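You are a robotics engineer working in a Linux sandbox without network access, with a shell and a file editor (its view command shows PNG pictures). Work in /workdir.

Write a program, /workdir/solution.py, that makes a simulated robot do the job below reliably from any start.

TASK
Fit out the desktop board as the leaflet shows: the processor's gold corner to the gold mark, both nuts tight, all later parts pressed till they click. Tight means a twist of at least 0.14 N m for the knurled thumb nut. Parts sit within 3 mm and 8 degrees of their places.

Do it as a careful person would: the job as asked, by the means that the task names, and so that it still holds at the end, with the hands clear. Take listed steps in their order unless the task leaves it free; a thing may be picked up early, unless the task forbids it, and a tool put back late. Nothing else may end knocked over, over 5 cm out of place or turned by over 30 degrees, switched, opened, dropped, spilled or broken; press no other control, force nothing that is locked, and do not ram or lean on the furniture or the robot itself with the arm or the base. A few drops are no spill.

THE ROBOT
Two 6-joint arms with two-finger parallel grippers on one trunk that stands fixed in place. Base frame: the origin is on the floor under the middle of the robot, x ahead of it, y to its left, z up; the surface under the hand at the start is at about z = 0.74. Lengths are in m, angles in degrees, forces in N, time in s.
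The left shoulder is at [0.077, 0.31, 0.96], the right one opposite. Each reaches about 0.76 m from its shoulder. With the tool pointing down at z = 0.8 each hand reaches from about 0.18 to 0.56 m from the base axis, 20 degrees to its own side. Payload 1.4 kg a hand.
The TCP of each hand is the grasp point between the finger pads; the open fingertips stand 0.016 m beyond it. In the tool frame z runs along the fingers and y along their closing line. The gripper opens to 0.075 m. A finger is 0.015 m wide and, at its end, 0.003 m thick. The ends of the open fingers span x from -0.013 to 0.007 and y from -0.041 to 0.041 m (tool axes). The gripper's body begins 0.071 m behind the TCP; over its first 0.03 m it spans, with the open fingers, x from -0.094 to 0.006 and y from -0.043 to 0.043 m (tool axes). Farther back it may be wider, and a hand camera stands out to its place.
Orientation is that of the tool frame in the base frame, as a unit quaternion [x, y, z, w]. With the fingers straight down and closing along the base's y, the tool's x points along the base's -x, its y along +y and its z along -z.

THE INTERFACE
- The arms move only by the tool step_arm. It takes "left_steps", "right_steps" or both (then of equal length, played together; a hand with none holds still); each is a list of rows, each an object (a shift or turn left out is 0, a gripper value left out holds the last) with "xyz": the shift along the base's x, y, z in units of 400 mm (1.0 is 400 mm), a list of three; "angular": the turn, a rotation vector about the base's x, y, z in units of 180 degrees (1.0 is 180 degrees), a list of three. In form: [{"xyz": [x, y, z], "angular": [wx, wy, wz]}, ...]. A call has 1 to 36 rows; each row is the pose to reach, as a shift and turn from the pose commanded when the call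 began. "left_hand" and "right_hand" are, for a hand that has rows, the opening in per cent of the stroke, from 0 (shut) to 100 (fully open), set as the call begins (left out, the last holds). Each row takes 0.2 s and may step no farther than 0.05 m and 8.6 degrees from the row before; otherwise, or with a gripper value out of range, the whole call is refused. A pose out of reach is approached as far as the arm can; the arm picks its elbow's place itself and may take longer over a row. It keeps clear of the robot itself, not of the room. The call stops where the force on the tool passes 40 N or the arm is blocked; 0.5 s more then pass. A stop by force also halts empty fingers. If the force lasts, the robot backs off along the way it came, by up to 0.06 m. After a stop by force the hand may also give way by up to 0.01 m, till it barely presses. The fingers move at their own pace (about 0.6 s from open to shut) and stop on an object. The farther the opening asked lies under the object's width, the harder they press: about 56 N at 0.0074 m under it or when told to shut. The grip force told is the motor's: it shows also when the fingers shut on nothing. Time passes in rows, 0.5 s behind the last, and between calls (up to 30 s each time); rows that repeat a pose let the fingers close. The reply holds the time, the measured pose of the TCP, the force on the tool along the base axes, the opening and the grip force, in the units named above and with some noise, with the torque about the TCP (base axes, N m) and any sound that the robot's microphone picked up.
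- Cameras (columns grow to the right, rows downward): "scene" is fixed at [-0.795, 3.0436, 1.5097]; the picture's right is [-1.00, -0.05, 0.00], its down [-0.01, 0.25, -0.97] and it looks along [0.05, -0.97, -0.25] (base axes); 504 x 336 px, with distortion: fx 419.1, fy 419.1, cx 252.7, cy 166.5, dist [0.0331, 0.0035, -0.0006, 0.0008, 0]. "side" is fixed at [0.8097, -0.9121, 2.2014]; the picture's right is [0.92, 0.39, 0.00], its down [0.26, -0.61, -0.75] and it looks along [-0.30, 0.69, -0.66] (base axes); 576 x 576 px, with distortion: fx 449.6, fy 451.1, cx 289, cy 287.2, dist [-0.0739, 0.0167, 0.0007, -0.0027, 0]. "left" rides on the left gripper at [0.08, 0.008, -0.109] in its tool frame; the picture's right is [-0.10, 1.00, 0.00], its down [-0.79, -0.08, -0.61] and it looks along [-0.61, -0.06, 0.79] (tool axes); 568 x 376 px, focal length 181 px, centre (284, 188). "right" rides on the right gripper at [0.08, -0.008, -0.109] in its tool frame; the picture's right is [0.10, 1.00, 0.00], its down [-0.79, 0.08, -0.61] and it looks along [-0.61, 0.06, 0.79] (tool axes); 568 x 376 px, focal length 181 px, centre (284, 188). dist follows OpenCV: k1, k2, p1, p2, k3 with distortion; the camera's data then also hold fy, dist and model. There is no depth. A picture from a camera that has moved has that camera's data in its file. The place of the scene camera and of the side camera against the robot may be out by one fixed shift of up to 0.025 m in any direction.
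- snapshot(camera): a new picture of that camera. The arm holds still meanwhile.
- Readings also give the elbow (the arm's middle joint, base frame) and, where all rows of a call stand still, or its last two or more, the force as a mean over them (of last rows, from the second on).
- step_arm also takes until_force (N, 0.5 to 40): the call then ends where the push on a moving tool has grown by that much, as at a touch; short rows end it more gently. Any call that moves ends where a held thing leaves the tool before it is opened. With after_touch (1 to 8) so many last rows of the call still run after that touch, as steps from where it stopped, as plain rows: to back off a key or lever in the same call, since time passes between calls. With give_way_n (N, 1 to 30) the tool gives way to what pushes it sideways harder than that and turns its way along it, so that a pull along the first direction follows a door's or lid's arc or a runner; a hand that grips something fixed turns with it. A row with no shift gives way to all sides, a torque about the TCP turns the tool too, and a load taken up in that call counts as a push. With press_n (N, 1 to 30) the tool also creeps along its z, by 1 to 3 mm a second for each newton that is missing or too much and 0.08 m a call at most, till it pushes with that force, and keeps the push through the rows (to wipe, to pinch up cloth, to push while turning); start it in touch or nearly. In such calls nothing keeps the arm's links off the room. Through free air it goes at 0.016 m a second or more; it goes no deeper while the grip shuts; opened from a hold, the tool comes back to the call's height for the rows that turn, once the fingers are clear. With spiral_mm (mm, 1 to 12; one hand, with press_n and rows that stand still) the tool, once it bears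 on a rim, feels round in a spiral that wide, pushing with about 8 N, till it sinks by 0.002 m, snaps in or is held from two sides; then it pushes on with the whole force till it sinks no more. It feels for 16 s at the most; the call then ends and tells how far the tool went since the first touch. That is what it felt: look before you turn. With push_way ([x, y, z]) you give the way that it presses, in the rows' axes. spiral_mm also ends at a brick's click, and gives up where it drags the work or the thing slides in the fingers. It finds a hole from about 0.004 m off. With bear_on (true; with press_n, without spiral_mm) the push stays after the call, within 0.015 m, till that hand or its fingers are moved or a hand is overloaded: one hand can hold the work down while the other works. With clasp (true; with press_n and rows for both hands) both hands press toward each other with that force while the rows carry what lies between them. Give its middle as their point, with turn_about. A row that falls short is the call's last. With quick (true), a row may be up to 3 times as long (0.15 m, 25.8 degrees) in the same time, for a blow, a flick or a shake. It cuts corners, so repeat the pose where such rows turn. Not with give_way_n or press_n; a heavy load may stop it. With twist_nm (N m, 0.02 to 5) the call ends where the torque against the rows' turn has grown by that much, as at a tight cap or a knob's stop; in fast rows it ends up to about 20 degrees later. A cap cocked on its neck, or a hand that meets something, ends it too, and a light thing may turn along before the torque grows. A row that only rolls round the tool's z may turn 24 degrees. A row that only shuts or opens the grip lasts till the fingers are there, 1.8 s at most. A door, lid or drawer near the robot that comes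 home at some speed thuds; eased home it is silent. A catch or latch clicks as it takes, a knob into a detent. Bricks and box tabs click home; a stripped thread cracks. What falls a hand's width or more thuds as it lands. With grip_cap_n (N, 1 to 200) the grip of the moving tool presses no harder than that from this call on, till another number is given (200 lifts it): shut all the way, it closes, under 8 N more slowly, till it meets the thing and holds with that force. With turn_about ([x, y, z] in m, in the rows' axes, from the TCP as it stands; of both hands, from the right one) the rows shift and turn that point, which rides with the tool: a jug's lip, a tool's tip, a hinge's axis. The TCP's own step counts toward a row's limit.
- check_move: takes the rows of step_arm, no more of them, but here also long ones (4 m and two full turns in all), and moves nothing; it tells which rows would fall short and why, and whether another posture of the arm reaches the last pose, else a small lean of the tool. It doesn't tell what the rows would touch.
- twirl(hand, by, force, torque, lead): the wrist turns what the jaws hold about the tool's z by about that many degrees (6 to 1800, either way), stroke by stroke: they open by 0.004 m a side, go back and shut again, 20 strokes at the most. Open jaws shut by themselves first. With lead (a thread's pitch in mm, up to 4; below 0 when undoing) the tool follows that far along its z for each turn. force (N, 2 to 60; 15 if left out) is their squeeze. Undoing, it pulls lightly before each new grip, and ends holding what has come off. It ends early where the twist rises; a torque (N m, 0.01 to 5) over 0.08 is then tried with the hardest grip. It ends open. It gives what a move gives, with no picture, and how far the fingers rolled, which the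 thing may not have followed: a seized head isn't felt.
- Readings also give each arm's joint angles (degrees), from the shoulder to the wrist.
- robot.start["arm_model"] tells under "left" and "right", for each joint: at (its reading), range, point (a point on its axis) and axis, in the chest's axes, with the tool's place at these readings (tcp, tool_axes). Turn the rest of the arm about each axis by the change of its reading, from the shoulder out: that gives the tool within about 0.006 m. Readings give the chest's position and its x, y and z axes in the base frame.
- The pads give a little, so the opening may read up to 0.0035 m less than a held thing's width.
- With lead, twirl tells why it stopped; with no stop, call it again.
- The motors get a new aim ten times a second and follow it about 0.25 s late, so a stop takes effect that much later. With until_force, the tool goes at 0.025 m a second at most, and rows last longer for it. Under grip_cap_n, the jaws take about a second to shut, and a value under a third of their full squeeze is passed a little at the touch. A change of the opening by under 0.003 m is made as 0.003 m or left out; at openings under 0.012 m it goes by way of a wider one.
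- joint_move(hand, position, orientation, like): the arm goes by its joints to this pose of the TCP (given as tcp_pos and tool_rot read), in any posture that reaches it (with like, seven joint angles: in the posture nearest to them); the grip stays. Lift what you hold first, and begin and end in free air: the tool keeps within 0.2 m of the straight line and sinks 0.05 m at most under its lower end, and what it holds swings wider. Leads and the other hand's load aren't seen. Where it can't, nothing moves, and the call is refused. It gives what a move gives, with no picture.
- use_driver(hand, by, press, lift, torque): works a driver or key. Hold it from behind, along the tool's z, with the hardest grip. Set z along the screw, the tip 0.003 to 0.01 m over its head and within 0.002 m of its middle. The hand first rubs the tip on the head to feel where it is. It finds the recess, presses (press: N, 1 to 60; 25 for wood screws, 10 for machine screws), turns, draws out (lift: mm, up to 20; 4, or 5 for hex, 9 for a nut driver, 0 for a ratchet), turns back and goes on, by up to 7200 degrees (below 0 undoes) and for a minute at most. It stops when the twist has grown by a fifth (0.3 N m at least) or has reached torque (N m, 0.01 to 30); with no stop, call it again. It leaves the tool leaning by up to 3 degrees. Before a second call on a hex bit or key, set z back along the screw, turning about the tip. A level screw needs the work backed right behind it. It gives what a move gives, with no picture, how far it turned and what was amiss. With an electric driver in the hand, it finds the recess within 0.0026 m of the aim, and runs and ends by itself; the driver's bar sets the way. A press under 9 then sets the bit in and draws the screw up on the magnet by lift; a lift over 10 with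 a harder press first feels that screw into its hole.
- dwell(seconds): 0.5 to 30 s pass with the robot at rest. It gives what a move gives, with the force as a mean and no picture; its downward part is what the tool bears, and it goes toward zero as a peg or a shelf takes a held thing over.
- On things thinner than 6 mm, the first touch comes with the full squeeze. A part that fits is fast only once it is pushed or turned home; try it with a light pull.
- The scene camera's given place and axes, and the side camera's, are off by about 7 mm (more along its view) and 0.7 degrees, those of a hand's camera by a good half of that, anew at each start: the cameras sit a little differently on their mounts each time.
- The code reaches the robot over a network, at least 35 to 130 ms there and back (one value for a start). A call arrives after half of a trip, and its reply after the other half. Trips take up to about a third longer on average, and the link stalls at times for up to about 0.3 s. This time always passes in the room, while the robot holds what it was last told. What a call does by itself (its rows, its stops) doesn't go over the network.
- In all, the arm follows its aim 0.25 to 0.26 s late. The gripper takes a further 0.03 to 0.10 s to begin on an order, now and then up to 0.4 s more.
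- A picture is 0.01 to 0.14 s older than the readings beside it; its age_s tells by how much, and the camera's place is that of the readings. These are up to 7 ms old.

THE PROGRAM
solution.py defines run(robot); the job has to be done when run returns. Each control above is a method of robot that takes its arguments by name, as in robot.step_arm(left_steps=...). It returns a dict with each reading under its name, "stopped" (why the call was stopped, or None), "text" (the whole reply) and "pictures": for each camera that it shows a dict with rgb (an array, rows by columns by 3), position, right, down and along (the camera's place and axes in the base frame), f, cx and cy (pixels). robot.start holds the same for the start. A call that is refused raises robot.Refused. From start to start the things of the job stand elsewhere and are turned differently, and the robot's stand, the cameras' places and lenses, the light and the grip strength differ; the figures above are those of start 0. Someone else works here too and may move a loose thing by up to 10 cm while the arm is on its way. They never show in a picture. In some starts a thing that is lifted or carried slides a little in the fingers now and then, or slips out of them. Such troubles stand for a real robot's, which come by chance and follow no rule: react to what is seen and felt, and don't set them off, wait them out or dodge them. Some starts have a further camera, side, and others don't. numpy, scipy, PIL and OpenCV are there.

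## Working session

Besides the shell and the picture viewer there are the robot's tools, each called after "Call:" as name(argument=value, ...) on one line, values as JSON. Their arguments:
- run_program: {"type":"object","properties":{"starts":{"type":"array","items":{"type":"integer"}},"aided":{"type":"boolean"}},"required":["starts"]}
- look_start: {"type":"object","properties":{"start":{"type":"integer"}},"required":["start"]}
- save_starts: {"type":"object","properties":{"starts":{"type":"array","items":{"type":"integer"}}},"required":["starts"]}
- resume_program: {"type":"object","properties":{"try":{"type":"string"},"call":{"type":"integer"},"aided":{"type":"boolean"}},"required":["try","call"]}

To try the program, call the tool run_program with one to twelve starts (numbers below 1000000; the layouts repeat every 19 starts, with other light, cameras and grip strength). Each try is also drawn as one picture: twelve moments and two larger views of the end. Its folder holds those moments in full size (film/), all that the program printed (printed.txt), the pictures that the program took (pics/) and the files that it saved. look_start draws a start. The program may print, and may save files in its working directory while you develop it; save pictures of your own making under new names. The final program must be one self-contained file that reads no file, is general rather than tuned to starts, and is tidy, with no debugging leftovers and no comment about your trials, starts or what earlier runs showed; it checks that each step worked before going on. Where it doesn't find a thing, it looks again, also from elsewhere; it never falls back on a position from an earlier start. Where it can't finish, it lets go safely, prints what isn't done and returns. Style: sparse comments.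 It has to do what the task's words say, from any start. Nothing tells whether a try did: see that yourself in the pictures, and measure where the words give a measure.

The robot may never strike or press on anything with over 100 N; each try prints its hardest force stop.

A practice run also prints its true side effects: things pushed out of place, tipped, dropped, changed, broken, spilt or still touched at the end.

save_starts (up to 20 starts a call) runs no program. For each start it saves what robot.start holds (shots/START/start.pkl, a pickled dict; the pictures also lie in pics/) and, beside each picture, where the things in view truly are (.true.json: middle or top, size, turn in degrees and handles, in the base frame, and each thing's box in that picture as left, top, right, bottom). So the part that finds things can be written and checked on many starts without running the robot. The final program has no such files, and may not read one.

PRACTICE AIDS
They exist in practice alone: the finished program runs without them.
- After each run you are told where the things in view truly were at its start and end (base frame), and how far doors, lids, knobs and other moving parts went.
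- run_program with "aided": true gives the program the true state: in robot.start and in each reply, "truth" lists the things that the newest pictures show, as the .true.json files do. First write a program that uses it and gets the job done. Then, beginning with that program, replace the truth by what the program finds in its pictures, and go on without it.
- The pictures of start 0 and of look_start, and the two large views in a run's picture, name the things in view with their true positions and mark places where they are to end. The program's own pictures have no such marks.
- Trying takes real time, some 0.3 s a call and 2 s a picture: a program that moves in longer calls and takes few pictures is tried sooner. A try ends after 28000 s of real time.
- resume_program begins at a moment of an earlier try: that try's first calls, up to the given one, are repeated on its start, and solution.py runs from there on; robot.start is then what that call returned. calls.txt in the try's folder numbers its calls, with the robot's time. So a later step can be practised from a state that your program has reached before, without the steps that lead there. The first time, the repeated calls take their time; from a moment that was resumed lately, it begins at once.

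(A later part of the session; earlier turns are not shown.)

View /workdir/v/a.png

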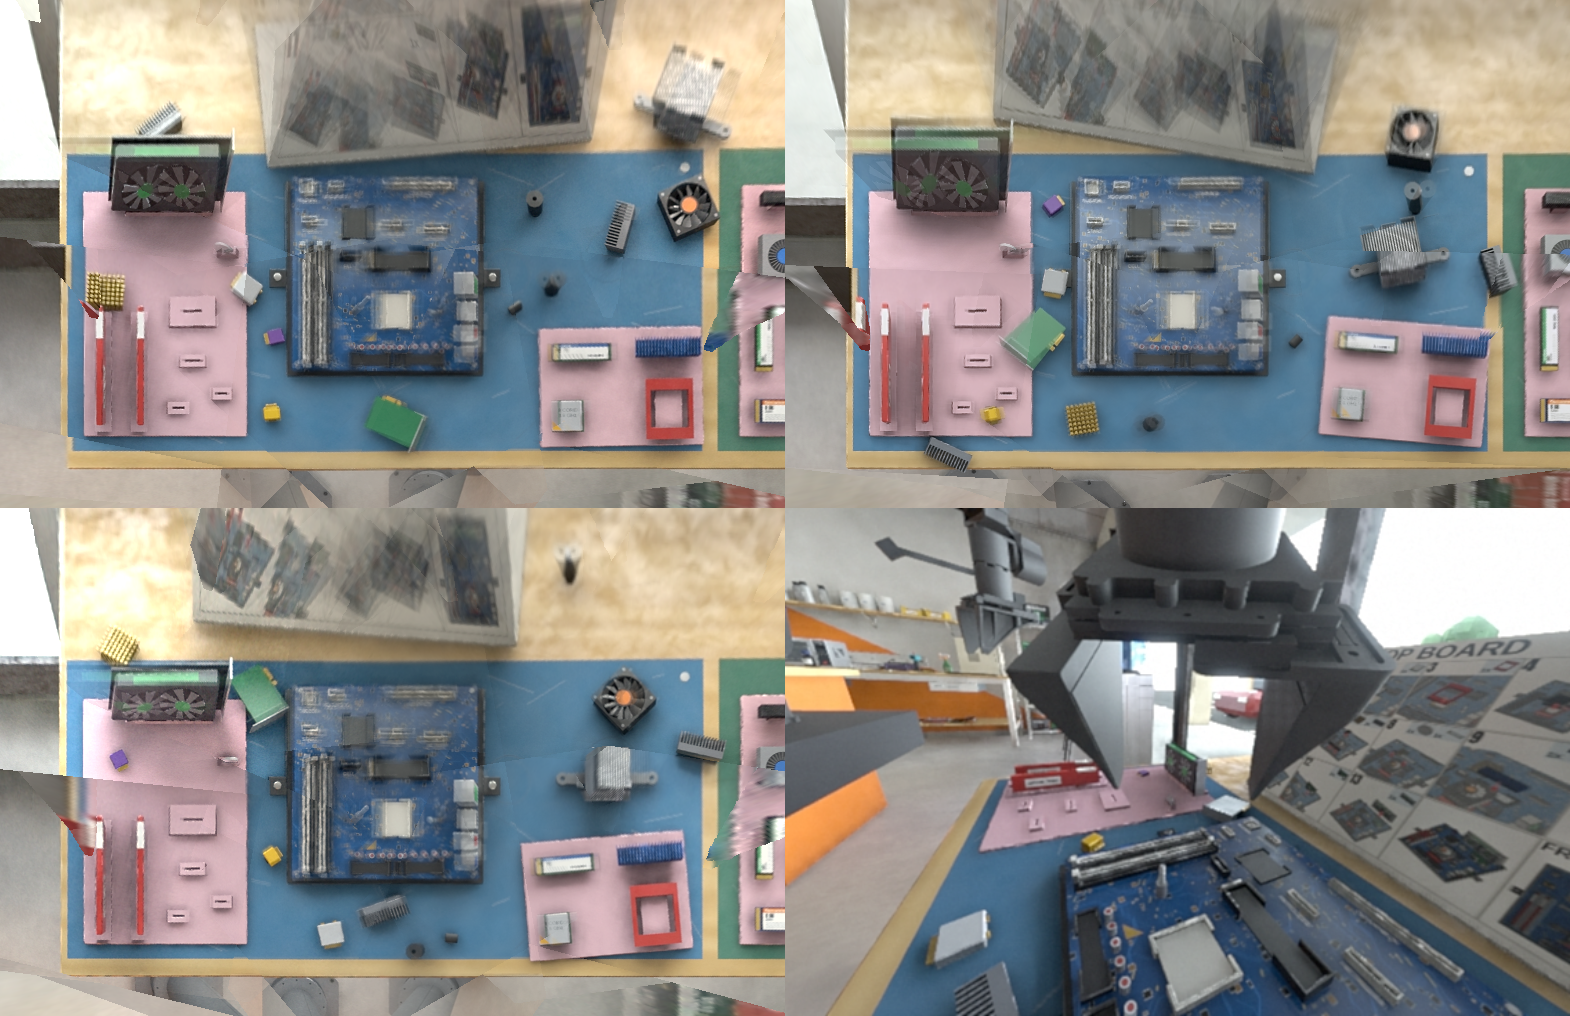

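```bash
cd /workdir && ls && wc -l src/*.py && wc -c src/*.py && cat mk.sh
```

```text
__pycache__
b.sh
boards.pkl
caldata.pkl
data
dev
e1.py
e2.py
e3.py
e4.py
e5.py
kin8.pkl
look.py
mk.sh
n.sh
pics
poses8.pkl
pv.py
runs
sfm.py
sfm8.pkl
shots
show.py
solution.py
src
start0
t46.py
t50.py
t51.py
t52.py
t53.py
t54.py
t55.py
t56.py
t57.py
t58.py
t59.py
t60.py
t61.py
t62.py
t65.py
t66.py
t67.py
t68.py
t69.py
t70.py
t71.py
t72.py
t73.py
t74.py
t75.py
t76.py
t77.py
t78.py
t79.py
t80.py
t81.py
t82.py
t83.py
t84.py
t85.py
t86.py
tab.py
tools
v
vw.py
x10.py
x11.py
x12.py
x5.py
x6.py
x7.py
x8.py
x9.py
xlib.py
   160 src/a_geom.py
   131 src/b_render.py
   185 src/c_models.py
   156 src/d_track.py
   158 src/e_calib.py
   106 src/f_arm.py
    93 src/g_terrain.py
   208 src/h_find.py
   115 src/h_seek.py
    86 src/i_kinds.py
   182 src/j_scene.py
   116 src/k_grasp.py
   165 src/l_plan.py
   250 src/m_hand.py
   275 src/n_look.py
   202 src/o_pick.py
   204 src/p_seat.py
   132 src/q_job.py
   116 src/z_dev.py
  3040 total
  5341 src/a_geom.py
  6120 src/b_render.py
  8179 src/c_models.py
  8630 src/d_track.py
  8627 src/e_calib.py
  5164 src/f_arm.py
  4671 src/g_terrain.py
 11309 src/h_find.py
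  7740 src/h_seek.py
  5066 src/i_kinds.py
 10518 src/j_scene.py
  6652 src/k_grasp.py
  9076 src/l_plan.py
 12727 src/m_hand.py
 15392 src/n_look.py
 12275 src/o_pick.py
 11727 src/p_seat.py
  5641 src/q_job.py
  6575 src/z_dev.py
161430 total
#!/bin/sh
cd /workdir; cat src/[a-z]_*.py "$@" > solution.py; python3 -m py_compile solution.py
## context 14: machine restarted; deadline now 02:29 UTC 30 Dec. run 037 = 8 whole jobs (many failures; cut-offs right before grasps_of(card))
```

```bash
cd /workdir && cat src/i_kinds.py src/j_scene.py src/k_grasp.py
```

```text
# ---------------------------------------------------------------- the leaflet

RESTS = {'up': np.eye(3), 'front': ry(-np.pi / 2), 'back': ry(np.pi / 2), 'left': rx(-np.pi / 2), 'right': rx(np.pi / 2),
         'down': rx(np.pi)}


HOMES = {'memory stick': (0, (-75.5, 33.8, 6), (-75.5, 80.3, 6)), 'video card': (0, (144.5, -6.5, 6)), 'clock cell': (0, (76, -79, 5)),
         'processor': (1, (-36, 67, 13)), 'socket frame': (1, (-29, -60, 13)), 'stick drive': (1, (43, 51.5, 13)),
         'drive heat sink': (1, (47, -59, 13))}


DIAGONALS = [(1, 2, angle) for angle in (-35, -25, 25, 35)]


class Kind:
    """A kind of part. turns: how often it fits in a full turn. entry: its height over the seat at the first touch.

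    Its rests are named after the side that lies below, the usual ones before the bar. body: its shape for grasps.
    skews: slanted grasps that hold it. plain: its look without fine ribs. tab: which of its solids can be pinched alone."""

    def __init__(self, name, solids, seats, turns, entry, rests, body=None, skews=(), plain=None, tab=None):
        self.name, self.model, self.turns, self.entry = name, Model(solids), turns, entry * MM
        self.seats = [pose(p=np.array(seat) * MM) for seat in seats]
        self.skin, self.radius = Skin(self.model), norm(self.model.high - self.model.middle)
        self.rests = {name: RESTS[name] for name in rests.replace('|', '').split()}
        self.clicks = name not in ('processor', 'socket frame', 'cooler', 'thumb nut')
        self.stop = 0.005 if name == 'thumb nut' else 0
        self.usual = rests.split('|')[0].split()
        self.body, self.skews = body or [solid for solid in solids if solid.hard], skews
        self.plain, self.tab = Model(plain) if plain else self.model, tab and solids[tab]
        self.twins = pose(rz(np.arange(turns or 24) * 2 * np.pi / (turns or 24)))
        self.hull = np.vstack([solid.corners for solid in self.body] + [self.skin.points[::4]])

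    def apart(self, A, B):
        """The distance and the angle between two poses, as far as they can be told apart."""
        turned = A[:3, :3].T @ B[:3, :3]
        cosine = (np.einsum('nij,ij->n', self.twins[:, :3, :3], turned).max() - 1) / 2 if self.turns else turned[2, 2]
        return norm(apply(A, self.model.middle) - apply(B, self.model.middle)), np.arccos(np.clip(cosine, -1, 1))

    def lying(self, rest, yaw, at):
        """Poses on a rest, with the part's middle over the given points and its lowest corner on their level."""
        R = RESTS[rest]
        drop = ((self.model.corners - self.model.middle) @ R[2]).min()
        R = rz(yaw) @ R
        return pose(R, at - drop * Z - R @ self.model.middle)


def leaflet():
    return [
        [Kind('processor', processor(), [(*SOCKET, 3)], 1, 2.7, 'up |', [box(40, 40, (0, 7), SILVER)])],
        [Kind('socket frame', socket_frame(), [(*SOCKET, 0)], 2, 5.7, 'up |', [box(74, 58, (0, 8), RED)])],
        [Kind('cooler', cooler(), [(*SOCKET, 10)], 2, 17.5, 'up | front')],
        [Kind('thumb nut', nut(), [(*at, 17) for at in STUDS], 0, 14.5, 'up | front down')],
        [Kind('fan', fan(), [(*SOCKET, 40)], 4, 3.5, 'up | down')],
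        [Kind('square heat sink', square_sink(), [(62, 38, 1.5)], 4, 2.5, 'up | front down', [box(36, 36, (0, 15), GOLD)]),
         Kind('long heat sink', long_sink(), [(-109, 18, 1), (-109, -48, 1)], 2, 2.5, 'front | up down', [box(14, 56, (0, 24), GREY)],
              plain=long_sink_outline())],
        [Kind('clock cell', cell(), [(18, 50, 1)], 2, 7.5, 'up | front'),
         Kind('stick drive', drive(), [(14, -20, 2)], 1, 7, 'up |')],
        [Kind('drive heat sink', drive_sink(), [(14, -20, 5.5)], 2, 3.5, 'up | front')],
        [Kind('memory stick', memory(), [(-42, 86, 1.5), (-42, 106, 1.5)], 1, 4.5, 'up | left right')],
        [Kind('security module', security(), [(104, 66, 1.2)], 2, 5, 'front | up left down', None, DIAGONALS),
         Kind('buzzer', buzzer(), [(104, 102, 1)], 0, 3.3, 'front | up down'),
         Kind('start button', start_button(), [(62, 98, 1.2)], 2, 5, 'front | up left down', None, DIAGONALS),
         Kind('wireless module', wireless(), [(58, -14, 1.2)], 2, 5, 'front | up left')],
        [Kind('network card', network_card(), [(54, -70, 1.2)], 1, 5, 'front | back up', tab=3)],
        [Kind('video card', video_card(), [(108, -50, 1.2)], 1, 5, 'up | front back', tab=2)]]


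class Part:
    """One part: its pose, if known. Its state is home, loose, held, astray on the board, or seated."""

    def __init__(self, kind, number):
        self.kind, self.model, homes = kind, kind.model, HOMES.get(kind.name)
        self.home, self.state = homes and (homes[0], homes[1 + number]), 'home' if homes else 'loose'
        self.T, self.last, self.trust, self.fast = None, None, 0, False
        self.seat, self.turns, self.decoys = kind.seats[number], 0, []

    def lose(self, place):
        self.T, self.last, self.state, self.trust = None, place, 'loose', 0

    @property
    def middle(self):
        return apply(self.T, self.model.middle)


# ---------------------------------------------------------------- what lies where

class Scene:
    def __init__(self, board, kinds, views):
        self.board, self.views = board, list(views)
        self.parts = [Part(kind, k) for kind in kinds for k in range(len(kind.seats))]
        self.yaws = np.arctan2(board[1, 0], board[0, 0]) + np.arange(-16, 16.1, 1) * DEG
        self.pads, self.walls = [], []
        self.find_ground()

    def things(self, but=()):
        return [(p.model, p.T) for p in self.parts if p.T is not None and p.state != 'held' and p not in but]

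    def around(self, but=()):
        return [(BOARD, self.board)] + self.pads + self.things(but)

    def terrain(self, but=()):
        return Terrain(self.around(but) + self.walls)

    def loose(self, but):
        """The room beside the parts that a touch would shift or topple."""
        return Terrain(self.things([p for p in self.parts if p is but or p.state == 'seated']), 0)

    def covered(self, view):
        return view.blocked | outline_mask(view.camera, bodies_of([(BOARD, self.board)] + view.hand + self.walls), 1)

    def backdrop(self, view):
        """The pixels that show the hand, the board or what is beyond the table."""
        if view.backdrop is None:
            sight = rays(view.camera, np.stack(np.indices((HEIGHT, WIDTH), np.float32)[::-1], -1))
            ground = view.camera[:3, 3] + sight * ((TABLE_Z - view.camera[2, 3]) / np.minimum(sight[..., 2:], -1e-6))
            ground = (ground - self.board[:3, 3]) @ self.board[:3, :2]
            within = lambda low, high: ((ground > low) & (ground < high)).all(-1)
            pads = outline_mask(view.camera, bodies_of(self.pads))
            rim = np.ones((5, 5))
            zones = (within(self.mat[0] - 0.008, self.mat[1] + 0.008) & (cv2.erode(pads, rim) == 0), cv2.dilate(pads, rim) > 0,
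                     ~within(self.mat[0] + 0.008, self.mat[1] - 0.008) & (cv2.erode(pads, rim) == 0))
            view.strange = strangeness(view, zones)
            view.backdrop = self.covered(view) | ~within(*self.table)
        return view.backdrop

    def hider(self, but=()):
        bodies, masks = bodies_of(self.things(but)), {}

        def hidden(view):
            if view not in masks:
                masks[view] = self.backdrop(view) | outline_mask(view.camera, bodies, 1)
            return masks[view]
        return hidden

    def grounds(self, views):
        """A chart of some views, with how much the mat, a pad and the bare table show at each place of it."""
        chart = Chart(views, TABLE_Z + 0.003, self.covered)
        seen = [tones(v.crop((0, 0, WIDTH, HEIGHT))) for v in views]
        mat, pink = [chart.blend([np.float32(likeness(s, colour * 0.9, 0.35, 0.2) > -4) for s in seen]) for colour in GROUNDS[:2]]
        return chart, mat, pink, [np.clip(-s[..., 2] / 0.07 - 1, -1, 1) for s in seen]

    def find_pad(self, k, views, grounds):
        """Finds the rack on the left or the pad on the right, and with it the parts that come on it."""
        (chart, mat, pink, wood), model = grounds, (RACK, PAD)[k]
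        local = (chart.points - self.board[:3, 3]) @ self.board[:3, :2]
        inside = ((local > self.mat[0] - 0.012) & (local < self.mat[1] + 0.012)).all(-1) & ((local[..., 1] < 0) == k)
        votes = np.where(inside, pink, 0) - mat - np.maximum(chart.blend(wood), 0)
        T = best_place(chart, votes, self.yaws, [(*np.c_[model.low, model.high][:2], 1)])
        covariance = spread(np.array([4, 4, 0.5]), np.array([0.05, 0.05, 1.5]))
        T = Fit(model, T, covariance, clearest(views, T[:3, 3], 0.1, self.covered, 3), lambda v: v.hand, (2, 1, 1)).T
        self.pads[k:k + 1] = [(model, T)]
        self.floor = Terrain([(BOARD, self.board)] + self.pads)
        for part in self.parts:
            if part.state == 'home' and part.home[0] == k:
                part.T = T @ pose(p=np.array(part.home[1]) * MM)

    def find_ground(self):
        """Finds the mat, the two pads on it and the leaflet behind."""
        chart, mat, _, wood = grounds = self.grounds(self.views)
        local = (chart.points - self.board[:3, 3]) @ self.board[:3, :2]
        on_mat = morph(mat > 0.6, cv2.MORPH_OPEN, 0.008) & (abs(local) < (0.3, 0.5)).all(-1)
        low, high = self.mat = np.percentile(local[on_mat], (0.3, 99.7), axis=0)
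        for k in (0, 1):
            self.find_pad(k, self.views, grounds)
        bodies = bodies_of(self.things())
        votes = chart.blend(wood, [outline_mask(v.camera, bodies, 3) for v in self.views])
        votes *= (local[..., 0] > high[0] + 0.004) & (abs(local[..., 1]) < 0.36)
        edge = [((-0.025, 0.05), (-0.24, 0.24), 1), ((0, 0.05), (-0.21, 0.21), -1)]
        self.walls.append((LEAFLET, best_place(chart, votes, self.yaws, edge)))
        self.table = low - (0.03, 0.03), high + (0.16, 0.012)
        self.on_table = ((local > self.table[0]) & (local < self.table[1])).all(-1)

    def level(self, places):
        return self.floor.height(places)

    def settle(self, kind, T):
        """Lets a part sink and tip till it rests on what lies under it."""
        for _ in range(2):
            points, middle = apply(T, kind.hull), apply(T, kind.model.middle)
            slopes = np.c_[np.ones(len(points)), (points - middle)[:, 1::-1] * (1, -1)]
            step = linprog((1, 0, 0), -slopes, points[:, 2] - self.level(points), bounds=[(None, None)] + [(-0.2, 0.2)] * 2).x
            T = pose(rotmat([*step[1:], 0]), middle + step[0] * Z) @ shifted(T, -middle)
        return T

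    def search(self, kind, views, place, reach, hidden, most=1):
        """The likeliest poses of a part within reach of a place, each with its score and the share of it that agrees."""
        views = clearest(views, place, kind.radius, hidden, 3)
        match = Match(kind.skin, views, place, 1.5 * kind.radius + reach, hidden)
        step = max(0.004, kind.radius / 5)
        offsets = np.arange(-int(reach / step), int(reach / step) + 1) * step
        at = place + np.array(list(itertools.product(offsets, offsets, [0])))
        at[:, 2] = np.minimum(self.level(at), TABLE_Z + 0.005)
        starts, odds, found = [], [], []
        for rest in kind.rests:
            turns = kind.turns if rest in ('up', 'down') else 1
            yaws = np.arange(0, 2 * np.pi / turns - 0.01, np.pi / 8) if turns else np.zeros(1)
            poses = kind.lying(rest, yaws[:, None], at)
            score = match.rate(poses.reshape(-1, 4, 4))[0].reshape(len(yaws), -1)
            best = np.argsort(-score.max(1))[:4 + 2 * most]
            starts.append(poses[best, score.argmax(1)[best]])
            odds += [1 if rest in kind.usual else 0.8] * len(best)
        poses, scores = match.climb(np.vstack(starts), step / 2, np.pi / 16)
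        for k in np.argsort(-scores * odds):
            if len(found) < most and all(kind.apart(poses[k], f[0])[1] > 25 * DEG for f in found):
                (score,), (area,) = match.rate(poses[[k]])
                (wider,), (wide_area,) = match.rate(poses[[k]], 1.35)
                score = (score - max(0, wider - score + 0.2 * (wide_area - area))) * odds[k]
                found.append((poses[k], score, score / (area + 0.05 * kind.radius ** 2)))
        return found

    def blobs(self, views, hidden):
        """The places on the table that show something unknown, each with its size, and how well each place is seen."""
        chart = Chart(views, TABLE_Z + 0.01, hidden)
        strange = chart.blend([v.strange for v in views]) * self.on_table
        return peaks(blur(strange, 1) > 0.45, chart, 0.0022, 0.009), chart

    def unexplained(self, views):
        """The places on the mat that show something unknown, or that no view shows well."""
        found, chart = self.blobs(views, self.hider())
        local = (chart.points - self.board[:3, 3]) @ self.board[:3, :2]
        free = self.terrain().height(chart.points) < TABLE_Z + 0.012
        unseen = (chart.seen < 0.08) & free & ((local > self.mat[0]) & (local < self.mat[1])).all(-1) & (abs(local) > 0.13).any(-1)
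        gaps = peaks(unseen, chart, 0.007, 0.06)
        return [place for place, size in found if size > 0.004][:5] + [place for place, _ in gaps][:4]

    def review(self, views, but):
        """Checks the loose parts that these views show well, and looks for those that have been moved."""
        moved_parts = []
        for part in self.parts:
            if views and part is not but and part.state == 'loose' and part.T is not None:
                hidden, view = self.hider([part]), views[0]
                if sharpness(view, part.middle) > 0.4 and in_sight(view, apply(part.T, part.kind.hull), hidden(view)).all():
                    if self.search(part.kind, views, part.middle, 0.006, hidden)[0][2] < 0.1:
                        moved_parts.append(part)
        for part in moved_parts:
            note('gone', part.kind.name, part.middle)
            part.lose(part.middle)
        if views and any(part.T is None for part in self.parts):
            self.find([part for part in self.parts if part.T is None], views, 0.3)

    def find(self, parts, views, least=0.15):
        """Looks for parts all over the table. What explains the most is taken first."""
        for part in parts:
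            part.T, part.trust = None, 0
        hidden, found = self.hider(), []
        for place, size in self.blobs(views, hidden)[0]:
            for kind in {p.kind: 0 for p in parts}:
                sizes = np.sort(kind.model.high - kind.model.low)
                if size > 0.12 * sizes[1]:
                    found.append((kind, *self.search(kind, views, place, 0.005 + 0.25 * kind.radius, hidden)[0], None))
        while found:
            best = max(found, key=lambda f: f[2] * max(f[3], 0))
            found = [f for f in found if f is not best]
            kind, T, score, share, judged = best
            place = apply(T, kind.model.middle)
            waiting = [p for p in parts if p.kind is kind and p.T is None and all(norm(place - d) > 0.012 for d in p.decoys)]
            if share < least or not waiting:
                continue
            if judged is hidden:
                waiting[0].T, waiting[0].trust = T, share
                hidden = self.hider()
            elif all(norm(place - p.middle) > 0.4 * (kind.radius + p.kind.radius) or p.state == 'held'
                     for p in self.parts if p.T is not None):
                found.append((kind, *self.search(kind, views, place, 0.004, hidden)[0], hidden))


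# ---------------------------------------------------------------- ways to hold a part

ANCHOR = np.array([-1, 0, 12]) * MM
WIDEST = 0.0695


def lack(value, enough):
    return np.maximum(1 - value / enough, 0) ** 2


def finger_face():
    """Points of a finger's inner face as x, setback and z. The pad's come first, then a guard around it."""
    pad = [(x, 0, z) for z in np.arange(13.6, -9, -2) for x in np.arange(4.5, -8, -2.4)]
    guard = [(x, 1.3, z) for z in np.arange(17, -13, -5) for x in (8, 0.88 * z - 23)] + [(x, 1.3, 17) for x in (-4, 0, 4)]
    guard += [(x, 1.3 - 0.05 * (z + 12), z) for z in np.arange(-12, -60, -9) for x in np.linspace(7, 0.88 * z - 22, 5)]
    return np.array(pad + guard) * MM, len(pad)


def anchors(low, high, narrow):
    """Places for the fingertip on a face: along its middle lines, at its corners and along its long edges."""
    insets = np.array([-1, 1.5, 4, 7, 12]) * MM
    middle, half = (low + high) / 2, (high - low) / 2
    steps = [[s * (h - inset) for inset in insets if inset < h - MM for s in (1, -1)] * (not thin)
             for h, thin in zip(half, narrow)]
    places = [(0, 0)] + [(u, 0) for u in steps[0]] + [(0, v) for v in steps[1]]
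    places += [(u, v) for u in steps[0][2:8] for v in steps[1][2:8] if abs(half[0] - abs(u) - half[1] + abs(v)) < MM]
    for k in (0, 1):
        if half[k] > 0.025:
            places += [(along, across)[::1 - 2 * k] for along in half[k] * np.array([-0.6, 0.6]) for across in steps[1 - k][2::]]
    return middle + np.array(places)


class Grasps:
    """Poses of a part in the tool frame, each with the fingers' distance, a cost, and how much farther they may open."""

    def __init__(self, G, width, cost, play):
        self.G, self.width, self.cost, self.play = G, width, cost, play

    def __getitem__(self, index):
        return Grasps(self.G[index], self.width[index], self.cost[index], self.play[index])

    def __len__(self):
        return len(self.cost)

    def shun(self, G):
        """Makes the grasps dear that are like one that failed."""
        alike = (self.G[:, :3, :3] * G[:3, :3]).sum((1, 2)) > 1 + 2 * np.cos(22 * DEG)
        self.cost = self.cost + 4 * alike * (norm(apply(self.G @ inv(G), ANCHOR) - ANCHOR) < 0.012)

    def leaning(self, angle):
        """Deep grasps on a standing card's top edge, come at aslant. The card swings square as the fingers shut."""
        at = apply(inv(self.G), ANCHOR - 0.005 * Z)
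        fits = (abs(self.G[:, 1, 0]) > 0.99) & (self.G[:, 2, 2] < -0.85) & (abs(at[:, 2] - 0.057) < 0.004)
        swing = pose(ry(angle), at - at @ ry(angle).T)
        return Grasps(self.G @ swing, self.width + 0.03 * abs(angle), np.where(fits, self.cost + 1 + abs(angle), np.inf), self.play)


def tools_on(solid, axis, skews=()):
    """Sets of the tool's poses with the fingers on both sides of a solid, each with its extra cost."""
    low, high, across = solid.corners.min(0), solid.corners.max(0), [(axis + 1) % 3, (axis + 2) % 3]
    round_about = np.argmax(abs(solid.normals[-1])) if len(solid.corners) > 16 else None
    spots = anchors(low[across], high[across], [round_about not in (None, axis, k) for k in across])
    places = np.tile((low + high) / 2, (len(spots), 1))
    places[:, across] = spots
    square = np.roll(np.eye(3), axis - 1, 0) @ ry(np.arange(0, 360, 5) * DEG)
    square = np.vstack([square, square @ rz(np.pi)])
    for about, skew in [(0, 0)] + [s[1:] for s in skews if s[0] == axis]:
        R = turn(about, skew * DEG) @ (square[square[:, 2, 2] < -0.2] if skew else square)
        yield pose(R[:, None], places - (R @ ANCHOR)[:, None]).reshape(-1, 4, 4), 1.2 * bool(skew)


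def grasps_of(kind):
    found = [close_on(kind, kind.body, *tools) for axis in np.flatnonzero(np.ptp(kind.body[0].corners, axis=0) < WIDEST)
             for tools in tools_on(kind.body[0], axis, kind.skews)]
    if kind.tab:
        G, width, cost, _ = close_on(kind, [kind.tab], *next(tools_on(kind.tab, 1)))
        guarded = np.vstack([FINGER_BALLS + shift for shift in MM * np.array([(2, 0, 1.5, 0), (-2, 0, 1.5, 0)])])
        play, free = np.zeros(len(G)), np.arange(len(G))
        for slack in np.arange(0.004, 0.0161, 0.001):
            points = np.float32(apply(inv(G[free]), opened(guarded, width.min() + slack)[:, :3]))
            for solid in kind.body:
                if solid is not kind.tab:
                    beside = (points @ np.float32(solid.normals.T) > np.float32(solid.offsets + 0.0003)).any(-1).all(-1)
                    points, free = points[beside], free[beside]
            play[free] = slack
        found.append([a[play > 0.0045] for a in (G, width, cost + 0.5 + 2 * lack(play, 0.012), play)])
    return Grasps(*[np.concatenate(a) for a in zip(*found)])


def close_on(kind, solids, tools, extra):
    """Shuts the fingers from poses in the part's frame, and keeps the grasps that hold."""
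    face, pads = finger_face()
    origins, way = np.float32(apply(tools, face * (1, 0, 1))), np.float32(tools[:, :3, 1])
    sides = np.full((2,) + origins.shape[:2], -1, np.float32)
    for solid in solids:
        slope = (way @ np.float32(solid.normals.T) + np.float32(1e-7)).T[..., None]
        crossings = np.moveaxis(np.float32(solid.offsets) - origins @ np.float32(solid.normals.T), -1, 0) / slope
        ends = np.where(slope > 0, crossings, 1).min(0), np.where(slope < 0, -crossings, 1).min(0)
        np.maximum(sides, np.array(ends) - np.float32(face[:, 1]), out=sides, where=ends[0] + ends[1] > 0)
    stops = sides.max(2)
    touch = (sides[..., :pads] > stops[..., None] - 0.001) & (stops[..., None] > -1)
    count, width = touch.sum(2), stops.sum(0)
    spots = touch @ face[:pads] / np.maximum(count, 1)[..., None]
    slant = (norm(spots[0] - spots[1]) - 0.002) / np.maximum(width, MM)
    G = inv(shifted(tools, way * (stops[0] - stops[1])[:, None] / 2))
    depth = np.minimum(0.0146 - face[:pads, 2], np.minimum(0.009 - face[:pads, 0], face[:pads, 0] + 0.012))
    hold = np.minimum((touch * depth).max(2).min(0), 0.007)
    keep = (count.min(0) >= 4) & (hold > 0.0025) & (slant < 0.5) & (width < WIDEST)
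    G, width, spots = G[keep], width[keep], spots.mean(0)[keep]
    lever = norm((apply(G, kind.model.middle) - spots) * (1, 0, 1))
    cost = extra + 10 / count.min(0)[keep] + ((0.007 - hold[keep]) / 0.003) ** 2 + lever / 0.04 + 2 * np.maximum(slant[keep], 0)
    outline = np.vstack([kind.model.corners[::1 + len(kind.model.corners) // 60], kind.skin.points[::12]])
    keep = hand_distance(apply(G, outline), width[:, None])[1].min(1) > 0.004
    return G[keep], width[keep], cost[keep], np.minimum(0.075 - width[keep], 0.016)
```

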